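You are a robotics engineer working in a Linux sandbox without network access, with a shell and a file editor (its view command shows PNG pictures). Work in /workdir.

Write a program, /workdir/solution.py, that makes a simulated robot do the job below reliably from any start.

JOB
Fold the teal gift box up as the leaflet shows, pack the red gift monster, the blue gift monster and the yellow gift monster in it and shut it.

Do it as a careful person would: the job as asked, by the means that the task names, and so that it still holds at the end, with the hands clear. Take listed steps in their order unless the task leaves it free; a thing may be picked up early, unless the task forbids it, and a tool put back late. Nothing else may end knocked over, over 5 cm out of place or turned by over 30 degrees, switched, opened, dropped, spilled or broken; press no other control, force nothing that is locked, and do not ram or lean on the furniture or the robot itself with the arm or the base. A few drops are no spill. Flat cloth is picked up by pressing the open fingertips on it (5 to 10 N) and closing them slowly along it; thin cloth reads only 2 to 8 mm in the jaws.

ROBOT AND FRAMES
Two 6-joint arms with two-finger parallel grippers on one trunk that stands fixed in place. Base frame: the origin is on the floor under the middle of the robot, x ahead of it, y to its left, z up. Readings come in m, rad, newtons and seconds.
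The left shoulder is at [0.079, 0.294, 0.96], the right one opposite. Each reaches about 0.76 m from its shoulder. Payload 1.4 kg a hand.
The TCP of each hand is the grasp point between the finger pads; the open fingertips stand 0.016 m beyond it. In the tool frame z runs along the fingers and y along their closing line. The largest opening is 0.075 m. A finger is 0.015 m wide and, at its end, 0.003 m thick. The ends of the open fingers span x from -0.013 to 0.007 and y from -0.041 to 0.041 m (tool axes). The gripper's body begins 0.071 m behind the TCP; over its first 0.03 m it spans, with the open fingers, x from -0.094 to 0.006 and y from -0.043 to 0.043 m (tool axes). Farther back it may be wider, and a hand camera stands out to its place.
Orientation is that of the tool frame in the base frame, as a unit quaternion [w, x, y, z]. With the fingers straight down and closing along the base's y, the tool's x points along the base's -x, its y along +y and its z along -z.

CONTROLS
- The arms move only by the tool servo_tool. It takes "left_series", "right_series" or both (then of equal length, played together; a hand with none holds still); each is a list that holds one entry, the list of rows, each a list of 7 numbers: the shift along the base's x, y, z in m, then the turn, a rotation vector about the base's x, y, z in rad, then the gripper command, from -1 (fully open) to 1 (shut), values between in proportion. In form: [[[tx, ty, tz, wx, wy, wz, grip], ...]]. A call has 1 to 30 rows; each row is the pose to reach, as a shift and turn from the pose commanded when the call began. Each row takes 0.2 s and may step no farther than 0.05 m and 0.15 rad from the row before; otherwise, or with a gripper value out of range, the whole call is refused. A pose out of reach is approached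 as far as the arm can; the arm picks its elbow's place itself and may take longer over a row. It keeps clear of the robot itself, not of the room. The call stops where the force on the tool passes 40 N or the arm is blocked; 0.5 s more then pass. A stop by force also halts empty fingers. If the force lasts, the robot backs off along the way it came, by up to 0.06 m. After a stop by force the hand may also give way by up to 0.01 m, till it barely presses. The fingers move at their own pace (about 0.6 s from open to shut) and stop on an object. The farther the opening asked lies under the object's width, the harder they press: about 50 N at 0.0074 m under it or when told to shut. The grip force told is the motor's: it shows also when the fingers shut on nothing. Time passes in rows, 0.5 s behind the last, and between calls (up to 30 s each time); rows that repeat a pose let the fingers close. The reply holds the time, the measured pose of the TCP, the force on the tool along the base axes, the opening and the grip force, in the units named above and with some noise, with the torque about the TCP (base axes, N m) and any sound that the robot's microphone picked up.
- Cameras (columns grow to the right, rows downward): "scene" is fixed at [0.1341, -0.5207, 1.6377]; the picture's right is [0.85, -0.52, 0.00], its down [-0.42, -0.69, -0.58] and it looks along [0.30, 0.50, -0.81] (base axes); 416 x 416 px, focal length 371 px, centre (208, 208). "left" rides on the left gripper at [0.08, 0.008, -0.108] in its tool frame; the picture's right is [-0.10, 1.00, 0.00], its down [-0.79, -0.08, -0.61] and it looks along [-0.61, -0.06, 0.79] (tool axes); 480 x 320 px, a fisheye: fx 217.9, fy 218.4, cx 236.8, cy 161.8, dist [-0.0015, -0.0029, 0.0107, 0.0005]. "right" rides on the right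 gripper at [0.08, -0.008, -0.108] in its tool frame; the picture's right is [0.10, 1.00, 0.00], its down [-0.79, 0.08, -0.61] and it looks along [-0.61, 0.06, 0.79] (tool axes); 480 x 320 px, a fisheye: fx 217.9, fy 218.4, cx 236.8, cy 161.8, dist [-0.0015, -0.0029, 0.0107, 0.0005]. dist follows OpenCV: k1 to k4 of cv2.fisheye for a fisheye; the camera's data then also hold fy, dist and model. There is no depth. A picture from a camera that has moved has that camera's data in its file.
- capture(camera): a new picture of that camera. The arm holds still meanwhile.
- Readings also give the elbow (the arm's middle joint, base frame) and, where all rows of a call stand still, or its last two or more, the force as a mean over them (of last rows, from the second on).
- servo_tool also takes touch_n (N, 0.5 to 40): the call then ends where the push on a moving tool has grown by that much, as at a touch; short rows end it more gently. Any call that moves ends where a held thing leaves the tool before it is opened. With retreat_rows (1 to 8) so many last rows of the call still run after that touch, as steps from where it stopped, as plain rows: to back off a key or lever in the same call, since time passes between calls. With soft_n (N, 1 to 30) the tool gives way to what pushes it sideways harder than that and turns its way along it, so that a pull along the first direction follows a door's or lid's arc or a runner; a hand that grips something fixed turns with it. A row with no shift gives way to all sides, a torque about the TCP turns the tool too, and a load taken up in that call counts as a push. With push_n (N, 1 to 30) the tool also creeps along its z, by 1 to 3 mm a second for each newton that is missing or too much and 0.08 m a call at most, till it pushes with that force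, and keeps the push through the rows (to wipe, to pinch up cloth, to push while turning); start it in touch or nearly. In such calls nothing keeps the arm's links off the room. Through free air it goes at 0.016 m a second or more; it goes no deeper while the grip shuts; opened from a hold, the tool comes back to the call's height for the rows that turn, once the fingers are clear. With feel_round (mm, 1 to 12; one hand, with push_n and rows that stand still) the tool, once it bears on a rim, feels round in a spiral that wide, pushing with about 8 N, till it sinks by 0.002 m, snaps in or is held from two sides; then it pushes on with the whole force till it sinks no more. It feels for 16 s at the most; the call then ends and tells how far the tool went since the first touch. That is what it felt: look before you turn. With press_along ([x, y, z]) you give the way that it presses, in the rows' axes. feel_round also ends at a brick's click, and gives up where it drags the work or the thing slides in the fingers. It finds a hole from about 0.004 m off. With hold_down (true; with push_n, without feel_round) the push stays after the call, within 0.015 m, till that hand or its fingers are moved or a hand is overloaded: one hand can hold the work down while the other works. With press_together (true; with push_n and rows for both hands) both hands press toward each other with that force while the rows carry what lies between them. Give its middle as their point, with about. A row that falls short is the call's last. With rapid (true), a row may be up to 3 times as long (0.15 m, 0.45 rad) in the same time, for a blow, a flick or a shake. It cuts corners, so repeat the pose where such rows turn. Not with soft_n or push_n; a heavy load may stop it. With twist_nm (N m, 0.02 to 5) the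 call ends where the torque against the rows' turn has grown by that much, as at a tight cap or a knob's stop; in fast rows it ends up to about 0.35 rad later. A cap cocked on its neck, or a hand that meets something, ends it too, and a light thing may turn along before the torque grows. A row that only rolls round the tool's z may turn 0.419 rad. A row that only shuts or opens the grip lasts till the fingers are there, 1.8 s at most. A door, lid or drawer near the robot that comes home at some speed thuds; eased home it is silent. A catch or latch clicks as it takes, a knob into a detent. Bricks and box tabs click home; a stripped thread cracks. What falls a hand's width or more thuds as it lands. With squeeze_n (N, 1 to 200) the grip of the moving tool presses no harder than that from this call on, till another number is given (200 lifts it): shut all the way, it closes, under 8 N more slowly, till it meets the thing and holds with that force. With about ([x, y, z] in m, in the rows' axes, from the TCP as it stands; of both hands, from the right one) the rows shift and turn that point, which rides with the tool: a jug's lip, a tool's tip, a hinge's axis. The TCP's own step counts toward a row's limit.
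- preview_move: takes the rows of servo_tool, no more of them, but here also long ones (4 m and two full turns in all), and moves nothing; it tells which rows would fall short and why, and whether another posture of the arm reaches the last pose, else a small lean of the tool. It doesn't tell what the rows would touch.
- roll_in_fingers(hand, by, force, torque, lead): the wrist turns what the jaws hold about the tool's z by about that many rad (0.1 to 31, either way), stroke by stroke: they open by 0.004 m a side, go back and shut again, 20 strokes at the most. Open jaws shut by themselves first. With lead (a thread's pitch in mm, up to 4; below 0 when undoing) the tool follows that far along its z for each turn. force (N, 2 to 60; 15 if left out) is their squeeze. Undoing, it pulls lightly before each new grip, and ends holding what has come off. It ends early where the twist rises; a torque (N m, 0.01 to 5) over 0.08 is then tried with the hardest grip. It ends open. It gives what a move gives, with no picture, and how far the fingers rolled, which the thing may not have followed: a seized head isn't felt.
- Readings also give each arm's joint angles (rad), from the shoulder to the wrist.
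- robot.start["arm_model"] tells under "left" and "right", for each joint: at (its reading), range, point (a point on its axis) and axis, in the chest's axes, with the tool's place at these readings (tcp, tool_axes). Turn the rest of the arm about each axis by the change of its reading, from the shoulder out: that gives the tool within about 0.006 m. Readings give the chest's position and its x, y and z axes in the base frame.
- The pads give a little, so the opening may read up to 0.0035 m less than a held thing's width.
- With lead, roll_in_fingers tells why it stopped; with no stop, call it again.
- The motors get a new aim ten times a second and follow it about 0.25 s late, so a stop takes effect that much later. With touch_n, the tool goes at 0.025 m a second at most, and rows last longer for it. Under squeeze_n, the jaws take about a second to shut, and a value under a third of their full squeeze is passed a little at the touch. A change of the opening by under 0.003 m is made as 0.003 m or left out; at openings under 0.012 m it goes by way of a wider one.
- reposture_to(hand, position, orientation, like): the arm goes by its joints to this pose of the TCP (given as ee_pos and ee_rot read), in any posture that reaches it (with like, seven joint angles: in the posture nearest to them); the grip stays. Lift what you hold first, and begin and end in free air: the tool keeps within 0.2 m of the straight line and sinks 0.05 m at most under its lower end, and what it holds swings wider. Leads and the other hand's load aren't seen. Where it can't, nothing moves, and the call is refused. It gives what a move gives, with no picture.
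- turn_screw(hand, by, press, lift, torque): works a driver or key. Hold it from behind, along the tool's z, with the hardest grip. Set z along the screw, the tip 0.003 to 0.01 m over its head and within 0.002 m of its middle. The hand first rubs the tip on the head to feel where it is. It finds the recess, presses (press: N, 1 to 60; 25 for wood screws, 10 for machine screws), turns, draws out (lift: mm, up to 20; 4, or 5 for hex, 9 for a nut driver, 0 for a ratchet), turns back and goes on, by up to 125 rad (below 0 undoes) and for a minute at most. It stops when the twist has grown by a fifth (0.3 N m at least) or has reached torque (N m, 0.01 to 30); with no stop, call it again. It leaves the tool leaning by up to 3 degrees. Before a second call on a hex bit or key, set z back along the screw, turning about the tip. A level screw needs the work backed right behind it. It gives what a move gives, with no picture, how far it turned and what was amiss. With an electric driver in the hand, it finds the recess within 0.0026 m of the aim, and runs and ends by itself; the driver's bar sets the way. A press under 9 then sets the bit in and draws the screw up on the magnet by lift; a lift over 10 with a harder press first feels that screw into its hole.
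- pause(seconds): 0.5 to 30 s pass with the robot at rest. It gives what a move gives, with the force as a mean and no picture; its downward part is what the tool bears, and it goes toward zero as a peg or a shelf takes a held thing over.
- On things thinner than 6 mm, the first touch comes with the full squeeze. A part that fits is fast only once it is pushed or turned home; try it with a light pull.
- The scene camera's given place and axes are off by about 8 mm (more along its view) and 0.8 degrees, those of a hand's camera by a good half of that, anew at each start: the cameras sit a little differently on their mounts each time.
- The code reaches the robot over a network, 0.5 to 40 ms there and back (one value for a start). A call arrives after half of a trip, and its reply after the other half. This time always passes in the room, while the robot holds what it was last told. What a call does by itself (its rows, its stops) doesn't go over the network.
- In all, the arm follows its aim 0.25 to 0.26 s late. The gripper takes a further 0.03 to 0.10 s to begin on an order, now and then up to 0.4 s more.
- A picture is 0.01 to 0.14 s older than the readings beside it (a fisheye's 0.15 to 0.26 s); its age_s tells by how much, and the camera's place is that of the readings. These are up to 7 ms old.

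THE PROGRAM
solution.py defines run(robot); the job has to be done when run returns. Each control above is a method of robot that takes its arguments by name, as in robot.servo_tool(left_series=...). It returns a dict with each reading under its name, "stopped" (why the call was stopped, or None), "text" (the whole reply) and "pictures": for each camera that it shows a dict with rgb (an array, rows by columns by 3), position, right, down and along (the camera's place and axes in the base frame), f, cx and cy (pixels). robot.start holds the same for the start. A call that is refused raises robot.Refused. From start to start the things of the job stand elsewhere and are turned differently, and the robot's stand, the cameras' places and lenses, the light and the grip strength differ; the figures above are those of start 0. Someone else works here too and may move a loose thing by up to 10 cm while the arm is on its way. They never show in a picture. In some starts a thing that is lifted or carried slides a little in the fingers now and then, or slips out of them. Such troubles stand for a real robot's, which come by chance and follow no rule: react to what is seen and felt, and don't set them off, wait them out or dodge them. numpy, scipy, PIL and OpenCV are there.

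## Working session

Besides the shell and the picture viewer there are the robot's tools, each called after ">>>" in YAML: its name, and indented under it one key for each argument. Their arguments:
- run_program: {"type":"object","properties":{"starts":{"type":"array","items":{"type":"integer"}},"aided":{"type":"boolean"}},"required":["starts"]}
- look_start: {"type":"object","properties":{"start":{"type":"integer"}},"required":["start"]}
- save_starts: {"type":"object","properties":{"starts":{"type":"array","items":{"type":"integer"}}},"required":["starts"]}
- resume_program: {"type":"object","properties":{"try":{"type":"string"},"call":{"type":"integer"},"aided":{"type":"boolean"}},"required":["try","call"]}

Start 0 reads:
time: 0.0
left_ee_pos: [0.375, 0.1999, 0.9526]
left_ee_rot: [0.009, 0.004, 1.0, 0.009]
left_wrist_force: [0.1, -0.2, 0.1]
left_wrist_torque: [-0.04, 0.01, -0.03]
left_opening: 0.075
left_finger_force: 0.0
left_joint angles: [0.283, 0.38, 0.0, 1.477, 1.272, 1.592, 0.274]
left_elbow: [0.173, 0.2671, 1.2051]
right_ee_pos: [0.3523, -0.4864, 0.9531]
right_ee_rot: [0.006, 0.008, 1.0, -0.017]
right_wrist_force: [-0.3, -0.5, 0.3]
right_wrist_torque: [-0.01, -0.03, 0.01]
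right_opening: 0.075
right_finger_force: 0.1
right_joint angles: [-0.497, 0.415, 0.0, 1.428, 1.274, 1.593, -0.483]
right_elbow: [0.171, -0.3599, 1.202]
chest position: [0.0002, 0.0001, 0.9601]
chest axes: [[1.0, 0.0, 0.0], [0.0, 1.0, 0.0], [0.0, 0.0, 1.0]]
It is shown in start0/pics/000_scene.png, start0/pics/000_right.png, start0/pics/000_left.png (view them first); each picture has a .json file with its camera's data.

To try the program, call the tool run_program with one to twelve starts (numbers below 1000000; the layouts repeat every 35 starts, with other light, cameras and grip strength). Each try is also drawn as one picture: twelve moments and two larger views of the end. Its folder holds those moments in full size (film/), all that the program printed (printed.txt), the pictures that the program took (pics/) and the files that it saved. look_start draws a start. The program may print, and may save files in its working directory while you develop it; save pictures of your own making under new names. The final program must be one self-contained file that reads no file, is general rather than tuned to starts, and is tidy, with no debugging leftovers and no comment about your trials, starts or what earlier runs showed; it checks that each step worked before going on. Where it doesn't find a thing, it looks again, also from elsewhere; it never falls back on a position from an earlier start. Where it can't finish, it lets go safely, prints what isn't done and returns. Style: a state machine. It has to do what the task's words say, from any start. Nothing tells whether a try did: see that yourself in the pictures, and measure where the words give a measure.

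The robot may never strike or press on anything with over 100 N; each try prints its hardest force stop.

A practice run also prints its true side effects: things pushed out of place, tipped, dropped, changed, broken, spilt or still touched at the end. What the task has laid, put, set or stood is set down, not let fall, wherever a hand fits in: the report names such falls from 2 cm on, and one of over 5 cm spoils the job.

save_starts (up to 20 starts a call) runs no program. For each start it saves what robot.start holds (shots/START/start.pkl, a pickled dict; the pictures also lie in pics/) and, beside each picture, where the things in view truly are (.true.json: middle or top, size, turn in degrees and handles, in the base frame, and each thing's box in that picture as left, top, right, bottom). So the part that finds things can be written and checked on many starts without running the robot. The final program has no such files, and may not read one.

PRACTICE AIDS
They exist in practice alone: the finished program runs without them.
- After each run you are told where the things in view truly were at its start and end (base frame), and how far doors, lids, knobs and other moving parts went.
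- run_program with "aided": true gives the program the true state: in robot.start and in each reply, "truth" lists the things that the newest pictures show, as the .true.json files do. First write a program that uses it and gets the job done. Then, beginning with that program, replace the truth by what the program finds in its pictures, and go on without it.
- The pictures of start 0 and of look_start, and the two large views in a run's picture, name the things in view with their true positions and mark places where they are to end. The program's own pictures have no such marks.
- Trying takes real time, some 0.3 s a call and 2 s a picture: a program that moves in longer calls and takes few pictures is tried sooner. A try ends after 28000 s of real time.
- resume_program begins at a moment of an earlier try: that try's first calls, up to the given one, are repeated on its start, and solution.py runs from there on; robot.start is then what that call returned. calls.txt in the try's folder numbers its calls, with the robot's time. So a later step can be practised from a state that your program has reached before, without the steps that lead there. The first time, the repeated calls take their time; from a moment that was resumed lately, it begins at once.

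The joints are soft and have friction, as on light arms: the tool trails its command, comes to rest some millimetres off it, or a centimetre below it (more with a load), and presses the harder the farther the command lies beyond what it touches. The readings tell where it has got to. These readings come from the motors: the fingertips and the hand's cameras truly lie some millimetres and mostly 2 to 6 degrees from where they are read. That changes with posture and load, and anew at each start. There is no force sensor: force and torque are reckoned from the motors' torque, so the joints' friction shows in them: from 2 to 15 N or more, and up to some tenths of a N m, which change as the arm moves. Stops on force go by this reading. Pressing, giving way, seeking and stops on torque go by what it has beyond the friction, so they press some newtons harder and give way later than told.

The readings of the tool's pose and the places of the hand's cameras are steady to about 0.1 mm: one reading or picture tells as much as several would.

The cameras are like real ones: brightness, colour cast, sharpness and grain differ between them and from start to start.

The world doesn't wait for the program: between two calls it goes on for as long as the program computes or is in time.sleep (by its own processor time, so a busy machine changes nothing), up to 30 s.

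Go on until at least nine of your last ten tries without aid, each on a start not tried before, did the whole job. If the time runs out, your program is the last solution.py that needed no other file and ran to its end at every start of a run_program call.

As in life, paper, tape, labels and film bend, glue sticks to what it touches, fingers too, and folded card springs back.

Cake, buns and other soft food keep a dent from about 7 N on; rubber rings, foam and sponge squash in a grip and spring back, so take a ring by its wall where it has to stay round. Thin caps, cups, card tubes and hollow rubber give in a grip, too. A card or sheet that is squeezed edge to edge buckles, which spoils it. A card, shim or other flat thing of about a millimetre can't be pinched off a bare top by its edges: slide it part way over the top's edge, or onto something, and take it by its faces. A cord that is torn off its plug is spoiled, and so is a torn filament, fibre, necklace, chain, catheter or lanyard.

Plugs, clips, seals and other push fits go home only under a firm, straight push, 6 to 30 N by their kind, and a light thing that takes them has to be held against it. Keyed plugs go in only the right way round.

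```bash
cd /workdir; ls -laR . | head -50; nproc; free -g; python3 -c "import sys; print(sys.version)"; pip list 2>/dev/null
```

```text
.:
total 16
drwxr-xr-x  4 agent agent 4096 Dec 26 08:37 .
drwxr-xr-x 22 root  root  4096 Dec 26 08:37 ..
drwxr-xr-x  2 agent agent 4096 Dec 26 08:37 pics
drwxr-xr-x  3 agent agent 4096 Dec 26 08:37 start0

./pics:
total 8
drwxr-xr-x 2 agent agent 4096 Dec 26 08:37 .
drwxr-xr-x 4 agent agent 4096 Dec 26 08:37 ..

./start0:
total 12
drwxr-xr-x 3 agent agent 4096 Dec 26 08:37 .
drwxr-xr-x 4 agent agent 4096 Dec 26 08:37 ..
drwxr-xr-x 2 agent agent 4096 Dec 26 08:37 pics

./start0/pics:
total 808
drwxr-xr-x 2 agent agent   4096 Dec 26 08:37 .
drwxr-xr-x 3 agent agent   4096 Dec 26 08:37 ..
-rw-r--r-- 1 agent agent    276 Jan  1  1970 000_left.json
-rw-r--r-- 1 agent agent 251904 Jan  1  1970 000_left.png
-rw-r--r-- 1 agent agent    273 Jan  1  1970 000_right.json
-rw-r--r-- 1 agent agent 248105 Jan  1  1970 000_right.png
-rw-r--r-- 1 agent agent    199 Jan  1  1970 000_scene.json
-rw-r--r-- 1 agent agent 302488 Jan  1  1970 000_scene.png
2
               total        used        free      shared  buff/cache   available
Mem:               3           0           3           0           0           3
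Swap:              0           0           0
3.13.15 (main, Aug  5 2026, 12:25:43) [GCC 15.3.0]
```

View /workdir/start0/pics/000_scene.png

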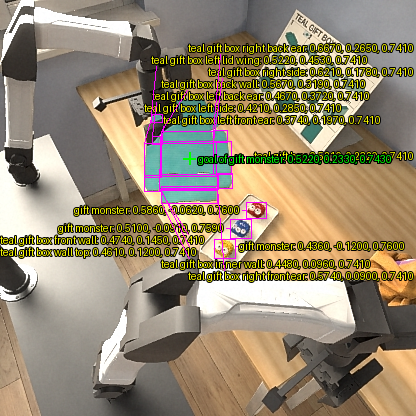

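View /workdir/start0/pics/000_right.png

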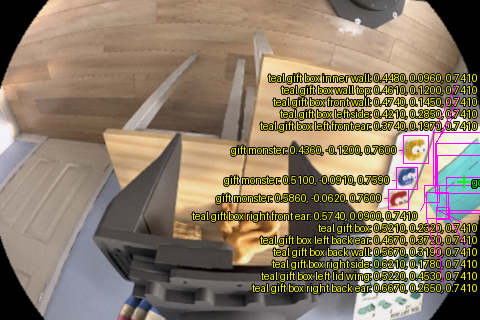

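View /workdir/start0/pics/000_left.png

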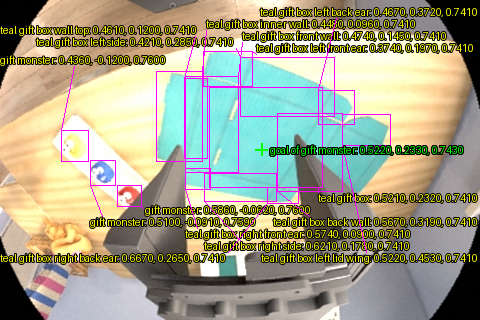

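>>> save_starts:
  starts: [0,1,2,3,4,5,6,7,8,9,10,11,12,13,14,15,16,17,18,19]

```text
shots/0: start.pkl, pics/000_scene.true.json, pics/000_right.true.json, pics/000_left.true.json
shots/1: start.pkl, pics/000_scene.true.json, pics/000_right.true.json, pics/000_left.true.json
shots/2: start.pkl, pics/000_scene.true.json, pics/000_right.true.json, pics/000_left.true.json
shots/3: start.pkl, pics/000_scene.true.json, pics/000_right.true.json, pics/000_left.true.json
shots/4: start.pkl, pics/000_scene.true.json, pics/000_right.true.json, pics/000_left.true.json
shots/5: start.pkl, pics/000_scene.true.json, pics/000_right.true.json, pics/000_left.true.json
shots/6: start.pkl, pics/000_scene.true.json, pics/000_right.true.json, pics/000_left.true.json
shots/7: start.pkl, pics/000_scene.true.json, pics/000_right.true.json, pics/000_left.true.json
shots/8: start.pkl, pics/000_scene.true.json, pics/000_right.true.json, pics/000_left.true.json
shots/9: start.pkl, pics/000_scene.true.json, pics/000_right.true.json, pics/000_left.true.json
shots/10: start.pkl, pics/000_scene.true.json, pics/000_right.true.json, pics/000_left.true.json
shots/11: start.pkl, pics/000_scene.true.json, pics/000_right.true.json, pics/000_left.true.json
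shots/12: start.pkl, pics/000_scene.true.json, pics/000_right.true.json, pics/000_left.true.json
shots/13: start.pkl, pics/000_scene.true.json, pics/000_right.true.json, pics/000_left.true.json
shots/14: start.pkl, pics/000_scene.true.json, pics/000_right.true.json, pics/000_left.true.json
shots/15: start.pkl, pics/000_scene.true.json, pics/000_right.true.json, pics/000_left.true.json
shots/16: start.pkl, pics/000_scene.true.json, pics/000_right.true.json, pics/000_left.true.json
shots/17: start.pkl, pics/000_scene.true.json, pics/000_right.true.json, pics/000_left.true.json
shots/18: start.pkl, pics/000_scene.true.json, pics/000_right.true.json, pics/000_left.true.json
shots/19: start.pkl, pics/000_scene.true.json, pics/000_right.true.json, pics/000_left.true.json
```

```bash
cd /workdir; cat start0/pics/*.json; python3 -c "
import numpy, scipy, PIL, cv2
print(numpy.__version__, scipy.__version__, PIL.__version__, cv2.__version__)
import pkgutil
print([m.name for m in pkgutil.iter_modules()][:400])"
```

```text
{"position": [0.2937, 0.2068, 1.0599], "right": [0.1054, 0.9942, 0.0178], "down": [0.7764, -0.0935, 0.6233], "along": [0.6214, -0.0518, -0.7818], "f": 217.9, "cx": 236.8, "cy": 161.8, "fy": 218.4, "dist": [-0.0015, -0.0029, 0.0107, 0.0005], "model": "fisheye", "age_s": 0.215}{"position": [0.2717, -0.49, 1.0602], "right": [-0.0825, 0.996, -0.0334], "down": [0.7816, 0.0855, 0.618], "along": [0.6184, 0.0248, -0.7855], "f": 217.9, "cx": 236.8, "cy": 161.8, "fy": 218.4, "dist": [-0.0015, -0.0029, 0.0107, 0.0005], "model": "fisheye", "age_s": 0.178}{"position": [0.1341, -0.5207, 1.6377], "right": [0.8545, -0.5194, 0.0], "down": [-0.4214, -0.6933, -0.5846], "along": [0.3036, 0.4996, -0.8113], "f": 370.7, "cx": 208.0, "cy": 208.0, "age_s": 0.083}2.3.5 1.16.1 12.3.0 4.12.0
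['cv2', 'robot_link', '__future__', '__hello__', '__phello__', '_aix_support', '_android_support', '_apple_support', '_collections_abc', '_colorize', '_compat_pickle', '_compression', '_ios_support', '_markupbase', '_opcode_metadata', '_osx_support', '_py_abc', '_pydatetime', '_pydecimal', '_pyio', '_pylong', '_pyrepl', '_sitebuiltins', '_strptime', '_sysconfigdata__linux_x86_64-linux-gnu', '_threading_local', '_weakrefset', 'abc', 'antigravity', 'argparse', 'ast', 'asyncio', 'base64', 'bdb', 'bisect', 'bz2', 'cProfile', 'calendar', 'cmd', 'code', 'codecs', 'codeop', 'collections', 'colorsys', 'compileall', 'concurrent', 'configparser', 'contextlib', 'contextvars', 'copy', 'copyreg', 'csv', 'ctypes', 'curses', 'dataclasses', 'datetime', 'dbm', 'decimal', 'difflib', 'dis', 'doctest', 'email', 'encodings', 'ensurepip', 'enum', 'filecmp', 'fileinput', 'fnmatch', 'fractions', 'ftplib', 'functools', 'genericpath', 'getopt', 'getpass', 'gettext', 'glob', 'graphlib', 'gzip', 'hashlib', 'heapq', 'hmac', 'html', 'http', 'idlelib', 'imaplib', 'importlib', 'inspect', 'io', 'ipaddress', 'json', 'keyword', 'linecache', 'locale', 'logging', 'lzma', 'mailbox', 'mimetypes', 'modulefinder', 'multiprocessing', 'netrc', 'ntpath', 'nturl2path', 'numbers', 'opcode', 'operator', 'optparse', 'os', 'pathlib', 'pdb', 'pickle', 'pickletools', 'pkgutil', 'platform', 'plistlib', 'poplib', 'posixpath', 'pprint', 'profile', 'pstats', 'pty', 'py_compile', 'pyclbr', 'pydoc', 'pydoc_data', 'queue', 'quopri', 'random', 're', 'reprlib', 'rlcompleter', 'runpy', 'sched', 'secrets', 'selectors', 'shelve', 'shlex', 'shutil', 'signal', 'site', 'smtplib', 'socket', 'socketserver', 'sqlite3', 'sre_compile', 'sre_constants', 'sre_parse', 'ssl', 'stat', 'statistics', 'string', 'stringprep', 'struct', 'subprocess',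 'symtable', 'sysconfig', 'tabnanny', 'tarfile', 'tempfile', 'test', 'textwrap', 'this', 'threading', 'timeit', 'tkinter', 'token', 'tokenize', 'tomllib', 'trace', 'traceback', 'tracemalloc', 'tty', 'turtle', 'turtledemo', 'types', 'typing', 'unittest', 'urllib', 'uuid', 'venv', 'warnings', 'wave', 'weakref', 'webbrowser', 'wsgiref', 'xml', 'xmlrpc', 'zipapp', 'zipfile', 'zipimport', 'zoneinfo', '_asyncio', '_bisect', '_blake2', '_bz2', '_codecs_cn', '_codecs_hk', '_codecs_iso2022', '_codecs_jp', '_codecs_kr', '_codecs_tw', '_contextvars', '_csv', '_ctypes', '_ctypes_test', '_curses', '_curses_panel', '_datetime', '_dbm', '_decimal', '_elementtree', '_gdbm', '_hashlib', '_heapq', '_interpchannels', '_interpqueues', '_interpreters', '_json', '_lsprof', '_lzma', '_md5', '_multibytecodec', '_multiprocessing', '_opcode', '_pickle', '_posixshmem', '_posixsubprocess', '_queue', '_random', '_sha1', '_sha2', '_sha3', '_socket', '_sqlite3', '_ssl', '_statistics', '_struct', '_testbuffer', '_testcapi', '_testclinic', '_testclinic_limited', '_testexternalinspection', '_testimportmultiple', '_testinternalcapi', '_testlimitedcapi', '_testmultiphase', '_testsinglephase', '_uuid', '_xxtestfuzz', '_zoneinfo', 'array', 'binascii', 'cmath', 'fcntl', 'grp', 'math', 'mmap', 'pyexpat', 'readline', 'resource', 'select', 'syslog', 'termios', 'unicodedata', 'xxlimited', 'xxlimited_35', 'xxsubtype', 'zlib', 'OpenGL', 'PIL', 'absl', 'etils', 'fsspec', 'glfw', 'importlib_resources', 'mujoco', 'numpy', 'scipy', 'typing_extensions', 'zipp']
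```

```bash
cd /workdir; ls shots/0 shots/0/pics; cat shots/0/pics/000_scene.true.json; echo; python3 -c "
import pickle
s=pickle.load(open('shots/0/start.pkl','rb'))
for k,v in s.items():
    if k!='pictures': print(k, v)
print({k:{a:b for a,b in v.items() if a!='rgb'} for k,v in s['pictures'].items()})
"
```

```text
shots/0:
pics
start.pkl

shots/0/pics:
000_left.json
000_left.png
000_left.true.json
000_right.json
000_right.png
000_right.true.json
000_scene.json
000_scene.png
000_scene.true.json
{"time_s": 0.0, "things": [{"name": "teal gift box", "centre": [0.521, 0.232, 0.741], "size": [0.178, 0.148, 0.003], "yaw": -28.0, "tilt": 0, "foot_top_z": [0.74, 0.743], "box": [160, 141, 216, 176]}, {"name": "gift monster", "centre": [0.586, -0.062, 0.76], "size": [0.045, 0.048, 0.033], "yaw": 111.0, "tilt": 2, "foot_top_z": [0.743, 0.778], "box": [246, 202, 266, 218]}, {"name": "teal gift box inside", "top": [0.522, 0.233, 0.743], "size": [0.151, 0.111], "yaw": -28.0}, {"name": "gift monster", "centre": [0.51, -0.091, 0.759], "size": [0.045, 0.048, 0.03], "yaw": 111.0, "tilt": 3, "foot_top_z": [0.743, 0.775], "box": [230, 219, 251, 238]}, {"name": "gift monster", "centre": [0.436, -0.12, 0.76], "size": [0.046, 0.048, 0.033], "yaw": 111.0, "tilt": 3, "foot_top_z": [0.742, 0.778], "box": [214, 239, 235, 258]}, {"name": "teal gift box left front ear", "centre": [0.374, 0.197, 0.741], "handles": [[0.372, 0.172, 0.741]], "moves": "turns", "axis": [-0.88, 0.47, 0.0], "pivot": [0.387, 0.223, 0.741], "now": -0.0, "shut_open": [90.0, 0.0], "box": [144, 175, 159, 191]}, {"name": "teal gift box left side", "centre": [0.421, 0.285, 0.741], "moves": "turns", "axis": [0.47, 0.88, 0.0], "pivot": [0.442, 0.274, 0.741], "now": 0.0, "shut_open": [90.0, 0.0], "box": [144, 143, 161, 177]}, {"name":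 "teal gift box front wall", "centre": [0.474, 0.145, 0.741], "moves": "turns", "axis": [-0.88, 0.47, 0.0], "pivot": [0.486, 0.166, 0.741], "now": -0.0, "shut_open": [90.0, 0.0], "box": [159, 174, 218, 189]}, {"name": "teal gift box wall top", "centre": [0.461, 0.12, 0.741], "moves": "turns", "axis": [-0.88, 0.47, 0.0], "pivot": [0.463, 0.123, 0.741], "now": -0.0, "shut_open": [90.0, 0.0], "box": [161, 186, 217, 190]}, {"name": "teal gift box inner wall", "centre": [0.448, 0.096, 0.741], "handles": [[0.441, 0.082, 0.741]], "moves": "turns", "axis": [-0.88, 0.47, 0.0], "pivot": [0.46, 0.117, 0.741], "now": -0.0, "shut_open": [90.0, 0.0], "box": [161, 188, 217, 203]}, {"name": "teal gift box left back ear", "centre": [0.467, 0.372, 0.741], "handles": [[0.486, 0.386, 0.741]], "moves": "turns", "axis": [0.88, -0.47, 0.0], "pivot": [0.453, 0.348, 0.741], "now": 0.0, "shut_open": [90.0, 0.0], "box": [152, 136, 160, 144]}, {"name": "teal gift box back wall", "centre": [0.567, 0.319, 0.741], "moves": "turns", "axis": [0.88, -0.47, 0.0], "pivot": [0.556, 0.297, 0.741], "now": -0.0, "shut_open": [90.0, 0.0], "box": [161, 131, 213, 143]}, {"name": "teal gift box right front ear", "centre": [0.574, 0.09, 0.741], "handles": [[0.56, 0.072, 0.741]], "moves": "turns", "axis": [-0.88, 0.47, 0.0], "pivot": [0.588, 0.116, 0.741], "now": -0.0, "shut_open": [90.0, 0.0], "box": [217, 173, 232, 188]}, {"name": "teal gift box right side", "centre": [0.621, 0.178, 0.741], "moves": "turns", "axis": [-0.47, -0.88, 0.0], "pivot": [0.599, 0.19, 0.741], "now": 0.0, "shut_open": [90.0, 0.0], "box": [213, 141, 231, 174]}, {"name": "teal gift box left lid wing", "centre": [0.522, 0.453, 0.741], "handles": [[0.515, 0.469, 0.741]], "moves": "turns", "axis": [0.47, 0.88, 0.0], "pivot": [0.537, 0.441, 0.741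], "now": 0.0, "shut_open": [90.0, 0.0], "box": [151, 114, 162, 122]}, {"name": "teal gift box right back ear", "centre": [0.667, 0.265, 0.741], "handles": [[0.673, 0.285, 0.741]], "moves": "turns", "axis": [0.88, -0.47, 0.0], "pivot": [0.655, 0.24, 0.741], "now": 0.0, "shut_open": [90.0, 0.0], "box": [213, 130, 227, 142]}]}
stopped None
text time: 0.0
left_ee_pos: [0.375, 0.1999, 0.9526]
left_ee_rot: [0.009, 0.004, 1.0, 0.009]
left_wrist_force: [0.1, -0.2, 0.1]
left_wrist_torque: [-0.04, 0.01, -0.03]
left_opening: 0.075
left_finger_force: 0.0
left_joint angles: [0.283, 0.38, 0.0, 1.477, 1.272, 1.592, 0.274]
left_elbow: [0.173, 0.2671, 1.2051]
right_ee_pos: [0.3523, -0.4864, 0.9531]
right_ee_rot: [0.006, 0.008, 1.0, -0.017]
right_wrist_force: [-0.3, -0.5, 0.3]
right_wrist_torque: [-0.01, -0.03, 0.01]
right_opening: 0.075
right_finger_force: 0.1
right_joint angles: [-0.497, 0.415, 0.0, 1.428, 1.274, 1.593, -0.483]
right_elbow: [0.171, -0.3599, 1.202]
chest position: [0.0002, 0.0001, 0.9601]
chest axes: [[1.0, 0.0, 0.0], [0.0, 1.0, 0.0], [0.0, 0.0, 1.0]]
time 0.0
left_ee_pos [0.375, 0.1999, 0.9526]
left_ee_rot [0.009, 0.004, 1.0, 0.009]
left_wrist_force [0.1, -0.2, 0.1]
left_wrist_torque [-0.04, 0.01, -0.03]
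left_opening 0.075
left_finger_force 0.0
left_joint angles [0.283, 0.38, 0.0, 1.477, 1.272, 1.592, 0.274]
left_elbow [0.173, 0.2671, 1.2051]
right_ee_pos [0.3523, -0.4864, 0.9531]
right_ee_rot [0.006, 0.008, 1.0, -0.017]
right_wrist_force [-0.3, -0.5, 0.3]
right_wrist_torque [-0.01, -0.03, 0.01]
right_opening 0.075
right_finger_force 0.1
right_joint angles [-0.497, 0.415, 0.0, 1.428, 1.274, 1.593, -0.483]
right_elbow [0.171, -0.3599, 1.202]
chest position [0.0002, 0.0001, 0.9601]
chest axes [[1.0, 0.0, 0.0], [0.0, 1.0, 0.0], [0.0, 0.0, 1.0]]
arm_model {'left': {'at': [0.28222, 0.37961, 0.0, 1.47707, 1.27287, 1.59157, 0.27349], 'range': [[-2.58309, 3.01942], [-1.53589, 2.05949], [0.0, 0.0], [0.03491, 3.05433], [-1.53589, 1.53589], [0.03491, 3.10669], [-2.05949, 2.05949]], 'point': [[0.06, 0.3, -0.0409], [0.0792, 0.2944, 0.0], [0.0792, 0.2944, 0.0], [0.1732, 0.2672, 0.2452], [0.4152, 0.197, 0.2337], [0.454, 0.1858, 0.1602], [0.4167, 0.1974, 0.1244]], 'axis': [[0.0, 0.0, -1.0], [0.2784, 0.9605, 0.0], [0.0, 0.0, 0.0], [0.2784, 0.9605, 0.0], [0.2784, 0.9605, 0.0], [0.9604, -0.2784, 0.0122], [-0.0175, -0.0166, 0.9997]], 'slides': [False, False, False, False, False, False, False], 'tcp': [0.375, 0.1999, -0.0073], 'tool_axes': [[-0.9998, 0.0086, -0.0173], [0.0083, 0.9998, 0.0167], [0.0175, 0.0166, -0.9997]]}, 'right': {'at': [-0.49812, 0.41452, 0.0, 1.42698, 1.27392, 1.59366, -0.48346], 'range': [[-2.58309, 3.01942], [-1.53589, 2.05949], [0.0, 0.0], [0.03491, 3.05433], [-1.53589, 1.53589], [0.03491, 3.10669], [-2.05949, 2.05949]], 'point': [[0.06, -0.3, -0.0409], [0.0776, -0.3095, 0.0], [0.0776, -0.3095, 0.0], [0.171, -0.3603, 0.2416], [0.3925, -0.4808, 0.2339], [0.4289, -0.5006, 0.161], [0.3946, -0.4829, 0.1247]], 'axis': [[0.0, 0.0, 1.0], [0.4778, 0.8785, 0.0], [0.0, 0.0, 0.0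], [0.4778, 0.8785, 0.0], [0.4778, 0.8785, 0.0], [-0.8782, 0.4776, -0.0262], [0.0121, -0.0326, -0.9994]], 'slides': [False, False, False, False, False, False, False], 'tcp': [0.3522, -0.4865, -0.0068], 'tool_axes': [[-0.9998, 0.0149, -0.0126], [0.0153, 0.9994, -0.0324], [0.0121, -0.0326, -0.9994]]}}
{'scene': {'position': array([ 0.1341, -0.5207,  1.6377]), 'right': array([ 0.8545, -0.5194,  0.    ]), 'down': array([-0.4214, -0.6933, -0.5846]), 'along': array([ 0.3036,  0.4996, -0.8113]), 'f': 370.7, 'cx': 208.0, 'cy': 208.0, 'age_s': 0.083}, 'right': {'position': array([ 0.2717, -0.49  ,  1.0602]), 'right': array([-0.0825,  0.996 , -0.0334]), 'down': array([0.7816, 0.0855, 0.618 ]), 'along': array([ 0.6184,  0.0248, -0.7855]), 'f': 217.9, 'cx': 236.8, 'cy': 161.8, 'fy': 218.4, 'dist': array([-0.0015, -0.0029,  0.0107,  0.0005]), 'model': 'fisheye', 'age_s': 0.178}, 'left': {'position': array([0.2937, 0.2068, 1.0599]), 'right': array([0.1054, 0.9942, 0.0178]), 'down': array([ 0.7764, -0.0935,  0.6233]), 'along': array([ 0.6214, -0.0518, -0.7818]), 'f': 217.9, 'cx': 236.8, 'cy': 161.8, 'fy': 218.4, 'dist': array([-0.0015, -0.0029,  0.0107,  0.0005]), 'model': 'fisheye', 'age_s': 0.215}}
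```

```bash
cd /workdir; mkdir -p tmp; python3 -c "
from PIL import Image
im=Image.open('shots/0/pics/000_scene.png'); im.resize((1248,1248),Image.LANCZOS).save('tmp/a.png')
im=Image.open('shots/0/pics/000_left.png'); im.resize((1440,960),Image.LANCZOS).save('tmp/b.png')
"
```

```text
(no output)
```

View /workdir/tmp/a.png

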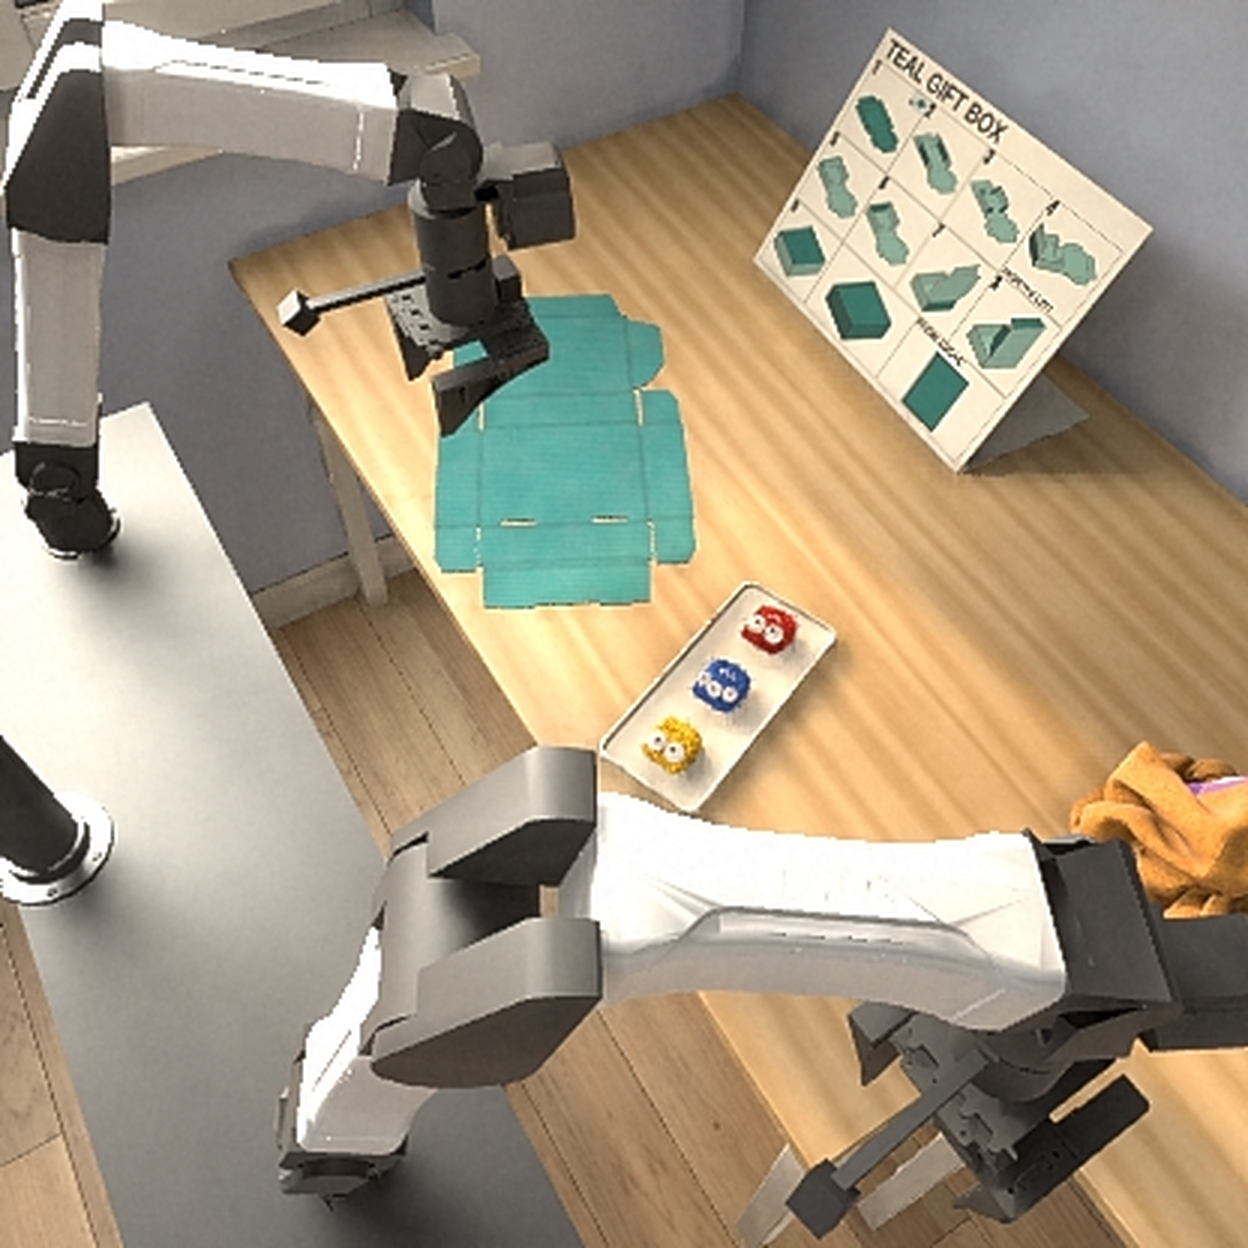

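View /workdir/tmp/b.png

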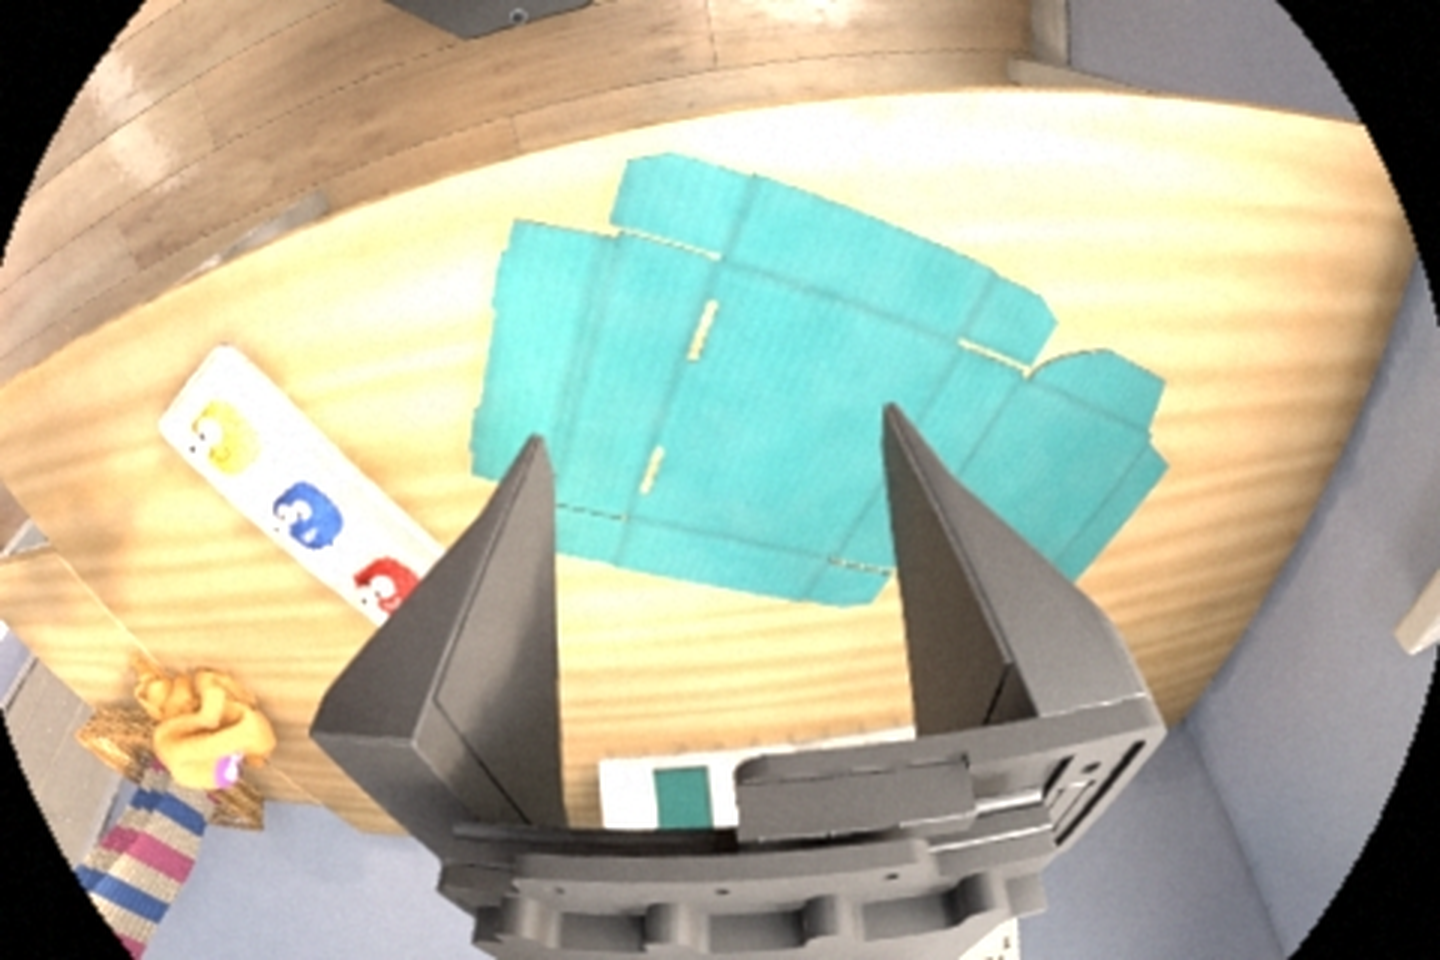

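>>> save_starts:
  starts: [20,21,22,23,24,25,26,27,28,29,30,31,32,33,34]

```text
shots/20: start.pkl, pics/000_scene.true.json, pics/000_right.true.json, pics/000_left.true.json
shots/21: start.pkl, pics/000_scene.true.json, pics/000_right.true.json, pics/000_left.true.json
shots/22: start.pkl, pics/000_scene.true.json, pics/000_right.true.json, pics/000_left.true.json
shots/23: start.pkl, pics/000_scene.true.json, pics/000_right.true.json, pics/000_left.true.json
shots/24: start.pkl, pics/000_scene.true.json, pics/000_right.true.json, pics/000_left.true.json
shots/25: start.pkl, pics/000_scene.true.json, pics/000_right.true.json, pics/000_left.true.json
shots/26: start.pkl, pics/000_scene.true.json, pics/000_right.true.json, pics/000_left.true.json
shots/27: start.pkl, pics/000_scene.true.json, pics/000_right.true.json, pics/000_left.true.json
shots/28: start.pkl, pics/000_scene.true.json, pics/000_right.true.json, pics/000_left.true.json
shots/29: start.pkl, pics/000_scene.true.json, pics/000_right.true.json, pics/000_left.true.json
shots/30: start.pkl, pics/000_scene.true.json, pics/000_right.true.json, pics/000_left.true.json
shots/31: start.pkl, pics/000_scene.true.json, pics/000_right.true.json, pics/000_left.true.json
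shots/32: start.pkl, pics/000_scene.true.json, pics/000_right.true.json, pics/000_left.true.json
shots/33: start.pkl, pics/000_scene.true.json, pics/000_right.true.json, pics/000_left.true.json
shots/34: start.pkl, pics/000_scene.true.json, pics/000_right.true.json, pics/000_left.true.json
```

```bash
cd /workdir; python3 -c "
from PIL import Image, ImageDraw
for k in range(3):
    M=Image.new('RGB',(416*4,416*3))
    for i in range(12):
        s=k*12+i
        if s>34: break
        im=Image.open(f'shots/{s}/pics/000_scene.png').convert('RGB'); ImageDraw.Draw(im).text((5,5),str(s),fill=(255,0,0))
        M.paste(im,(416*(i%4),416*(i//4)))
    M.save(f'tmp/m{k}.png')
"
python3 - <<'E'
import json
for s in range(35):
    T={}
    mons=[]
    for c in ['scene','left','right']:
        for t in json.load(open(f'/workdir/shots/{s}/pics/000_{c}.true.json'))['things']:
            if t['name']=='gift monster':
                if t['centre'] not in [m['centre'] for m in mons]: mons.append(t)
            else: T[t['name']]=t
    b=T.get('teal gift box')
    print(s,b and (b['centre'],b['size'],b['yaw']), [(m['centre'],m['yaw']) for m in mons], len(T))
E
```

```text
0 ([0.521, 0.232, 0.741], [0.178, 0.148, 0.003], -28.0) [([0.586, -0.062, 0.76], 111.0), ([0.51, -0.091, 0.759], 111.0), ([0.436, -0.12, 0.76], 111.0)] 13
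1 ([0.364, 0.164, 0.741], [0.178, 0.148, 0.003], -69.0) [([0.279, -0.218, 0.76], -54.0), ([0.345, -0.17, 0.759], -54.0), ([0.409, -0.123, 0.76], -54.0)] 13
2 ([0.359, 0.087, 0.741], [0.178, 0.148, 0.003], 20.0) [([0.224, -0.223, 0.76], -69.0), ([0.3, -0.194, 0.759], -69.0), ([0.374, -0.164, 0.76], -69.0)] 13
3 ([0.519, 0.165, 0.741], [0.178, 0.148, 0.003], 4.0) [([0.462, -0.144, 0.76], -133.0), ([0.52, -0.2, 0.759], -133.0), ([0.579, -0.254, 0.76], -133.0)] 13
4 ([0.492, 0.143, 0.741], [0.178, 0.148, 0.003], 66.0) [([0.477, -0.219, 0.76], 57.0), ([0.409, -0.175, 0.759], 57.0), ([0.342, -0.132, 0.76], 57.0)] 13
5 ([0.458, 0.249, 0.741], [0.178, 0.148, 0.003], -19.0) [([0.516, -0.106, 0.76], 81.0), ([0.436, -0.093, 0.759], 81.0), ([0.357, -0.08, 0.76], 81.0)] 13
6 ([0.508, 0.072, 0.741], [0.178, 0.148, 0.003], -35.0) [([0.544, -0.208, 0.76], 69.0), ([0.468, -0.18, 0.759], 69.0), ([0.393, -0.152, 0.76], 69.0)] 13
7 ([0.507, 0.162, 0.741], [0.178, 0.148, 0.003], 2.0) [([0.514, -0.096, 0.76], 177.0), ([0.509, -0.177, 0.759], 177.0), ([0.505, -0.257, 0.76], 177.0)] 13
8 ([0.476, 0.222, 0.741], [0.178, 0.148, 0.003], -35.0) [([0.55, -0.143, 0.76], 78.0), ([0.471, -0.126, 0.759], 78.0), ([0.393, -0.109, 0.76], 78.0)] 13
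9 ([0.388, 0.173, 0.741], [0.178, 0.148, 0.003], -97.0) [([0.296, -0.203, 0.76], 25.0), ([0.261, -0.129, 0.759], 25.0), ([0.226, -0.057, 0.76], 25.0)] 13
10 ([0.414, 0.123, 0.741], [0.178, 0.148, 0.003], -71.0) [([0.399, -0.228, 0.76], -77.0), ([0.479, -0.21, 0.759], -77.0), ([0.556, -0.192, 0.76], -77.0)] 13
11 ([0.39, 0.139, 0.741], [0.178, 0.148, 0.003], -80.0) [([0.472, -0.268, 0.76], 26.0), ([0.436, -0.195, 0.759], 26.0), ([0.4, -0.124, 0.76], 26.0)] 13
12 ([0.449, 0.199, 0.741], [0.178, 0.148, 0.003], -65.0) [([0.576, -0.101, 0.76], 97.0), ([0.495, -0.111, 0.759], 97.0), ([0.416, -0.121, 0.76], 97.0)] 13
13 ([0.441, 0.059, 0.741], [0.178, 0.148, 0.003], -70.0) [([0.573, -0.158, 0.76], -166.0), ([0.593, -0.237, 0.759], -166.0), ([0.613, -0.314, 0.76], -166.0)] 13
14 ([0.435, 0.276, 0.741], [0.178, 0.148, 0.003], -85.0) [([0.485, -0.117, 0.76], 103.0), ([0.406, -0.136, 0.759], 104.0), ([0.329, -0.155, 0.76], 104.0)] 13
15 ([0.329, 0.015, 0.741], [0.178, 0.148, 0.003], -14.0) [([0.328, -0.256, 0.76], -69.0), ([0.403, -0.227, 0.759], -69.0), ([0.478, -0.198, 0.76], -69.0)] 13
16 ([0.355, 0.197, 0.741], [0.178, 0.148, 0.003], -159.0) [([0.262, -0.147, 0.76], -105.0), ([0.341, -0.168, 0.759], -105.0), ([0.418, -0.189, 0.76], -105.0)] 13
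17 ([0.428, 0.101, 0.741], [0.178, 0.148, 0.003], -87.0) [([0.471, -0.133, 0.76], -122.0), ([0.54, -0.176, 0.759], -122.0), ([0.608, -0.218, 0.76], -122.0)] 13
18 ([0.415, 0.254, 0.741], [0.178, 0.148, 0.003], -105.0) [([0.424, -0.103, 0.76], -51.0), ([0.487, -0.052, 0.759], -51.0), ([0.549, -0.002, 0.76], -51.0)] 13
19 ([0.479, 0.207, 0.741], [0.178, 0.148, 0.003], 20.0) [([0.583, -0.051, 0.76], 109.0), ([0.506, -0.077, 0.759], 109.0), ([0.431, -0.103, 0.76], 109.0)] 13
20 ([0.46, 0.11, 0.741], [0.178, 0.148, 0.003], -117.0) [([0.466, -0.161, 0.76], -110.0), ([0.542, -0.19, 0.759], -110.0), ([0.617, -0.217, 0.76], -110.0)] 13
21 ([0.34, 0.239, 0.741], [0.178, 0.148, 0.003], 5.0) [([0.494, -0.134, 0.76], 71.0), ([0.417, -0.109, 0.759], 72.0), ([0.341, -0.084, 0.76], 72.0)] 13
22 ([0.342, 0.158, 0.741], [0.178, 0.148, 0.003], 10.0) [([0.281, -0.116, 0.76], -126.0), ([0.347, -0.163, 0.759], -126.0), ([0.413, -0.209, 0.76], -126.0)] 13
23 ([0.439, 0.131, 0.741], [0.178, 0.148, 0.003], 6.0) [([0.392, -0.147, 0.76], -88.0), ([0.473, -0.145, 0.759], -88.0), ([0.553, -0.143, 0.76], -88.0)] 13
24 ([0.328, 0.09, 0.741], [0.178, 0.148, 0.003], 17.0) [([0.379, -0.163, 0.76], -146.0), ([0.424, -0.23, 0.759], -146.0), ([0.469, -0.296, 0.76], -146.0)] 13
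25 ([0.327, 0.198, 0.741], [0.178, 0.148, 0.003], 4.0) [([0.435, -0.256, 0.76], 17.0), ([0.411, -0.178, 0.759], 17.0), ([0.387, -0.102, 0.76], 17.0)] 13
26 ([0.387, 0.177, 0.741], [0.178, 0.148, 0.003], 72.0) [([0.319, -0.275, 0.76], 27.0), ([0.283, -0.203, 0.759], 27.0), ([0.246, -0.132, 0.76], 27.0)] 13
27 ([0.522, 0.279, 0.741], [0.178, 0.148, 0.003], -31.0) [([0.555, -0.149, 0.76], 65.0), ([0.481, -0.115, 0.759], 65.0), ([0.408, -0.082, 0.76], 65.0)] 13
28 ([0.335, 0.264, 0.741], [0.178, 0.148, 0.003], -22.0) [([0.47, -0.03, 0.76], 161.0), ([0.443, -0.106, 0.759], 161.0), ([0.417, -0.182, 0.76], 161.0)] 13
29 ([0.501, 0.128, 0.741], [0.178, 0.148, 0.003], -51.0) [([0.503, -0.131, 0.76], 170.0), ([0.489, -0.211, 0.759], 170.0), ([0.476, -0.29, 0.76], 170.0)] 13
30 ([0.369, 0.121, 0.741], [0.178, 0.148, 0.003], -128.0) [([0.582, -0.205, 0.76], 93.0), ([0.501, -0.21, 0.759], 93.0), ([0.421, -0.215, 0.76], 93.0)] 13
31 ([0.481, 0.178, 0.741], [0.178, 0.148, 0.003], -63.0) [([0.649, -0.056, 0.76], 139.0), ([0.596, -0.118, 0.759], 139.0), ([0.544, -0.178, 0.76], 139.0)] 13
32 ([0.437, 0.214, 0.741], [0.178, 0.148, 0.003], 10.0) [([0.258, -0.001, 0.76], -164.0), ([0.281, -0.079, 0.759], -164.0), ([0.304, -0.156, 0.76], -164.0)] 13
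33 ([0.534, 0.1, 0.741], [0.178, 0.148, 0.003], -169.0) [([0.342, -0.112, 0.76], -165.0), ([0.363, -0.19, 0.759], -165.0), ([0.385, -0.267, 0.76], -165.0)] 13
34 ([0.359, 0.175, 0.741], [0.178, 0.148, 0.003], -38.0) [([0.562, -0.183, 0.76], 110.0), ([0.486, -0.21, 0.759], 110.0), ([0.411, -0.238, 0.76], 110.0)] 13
```

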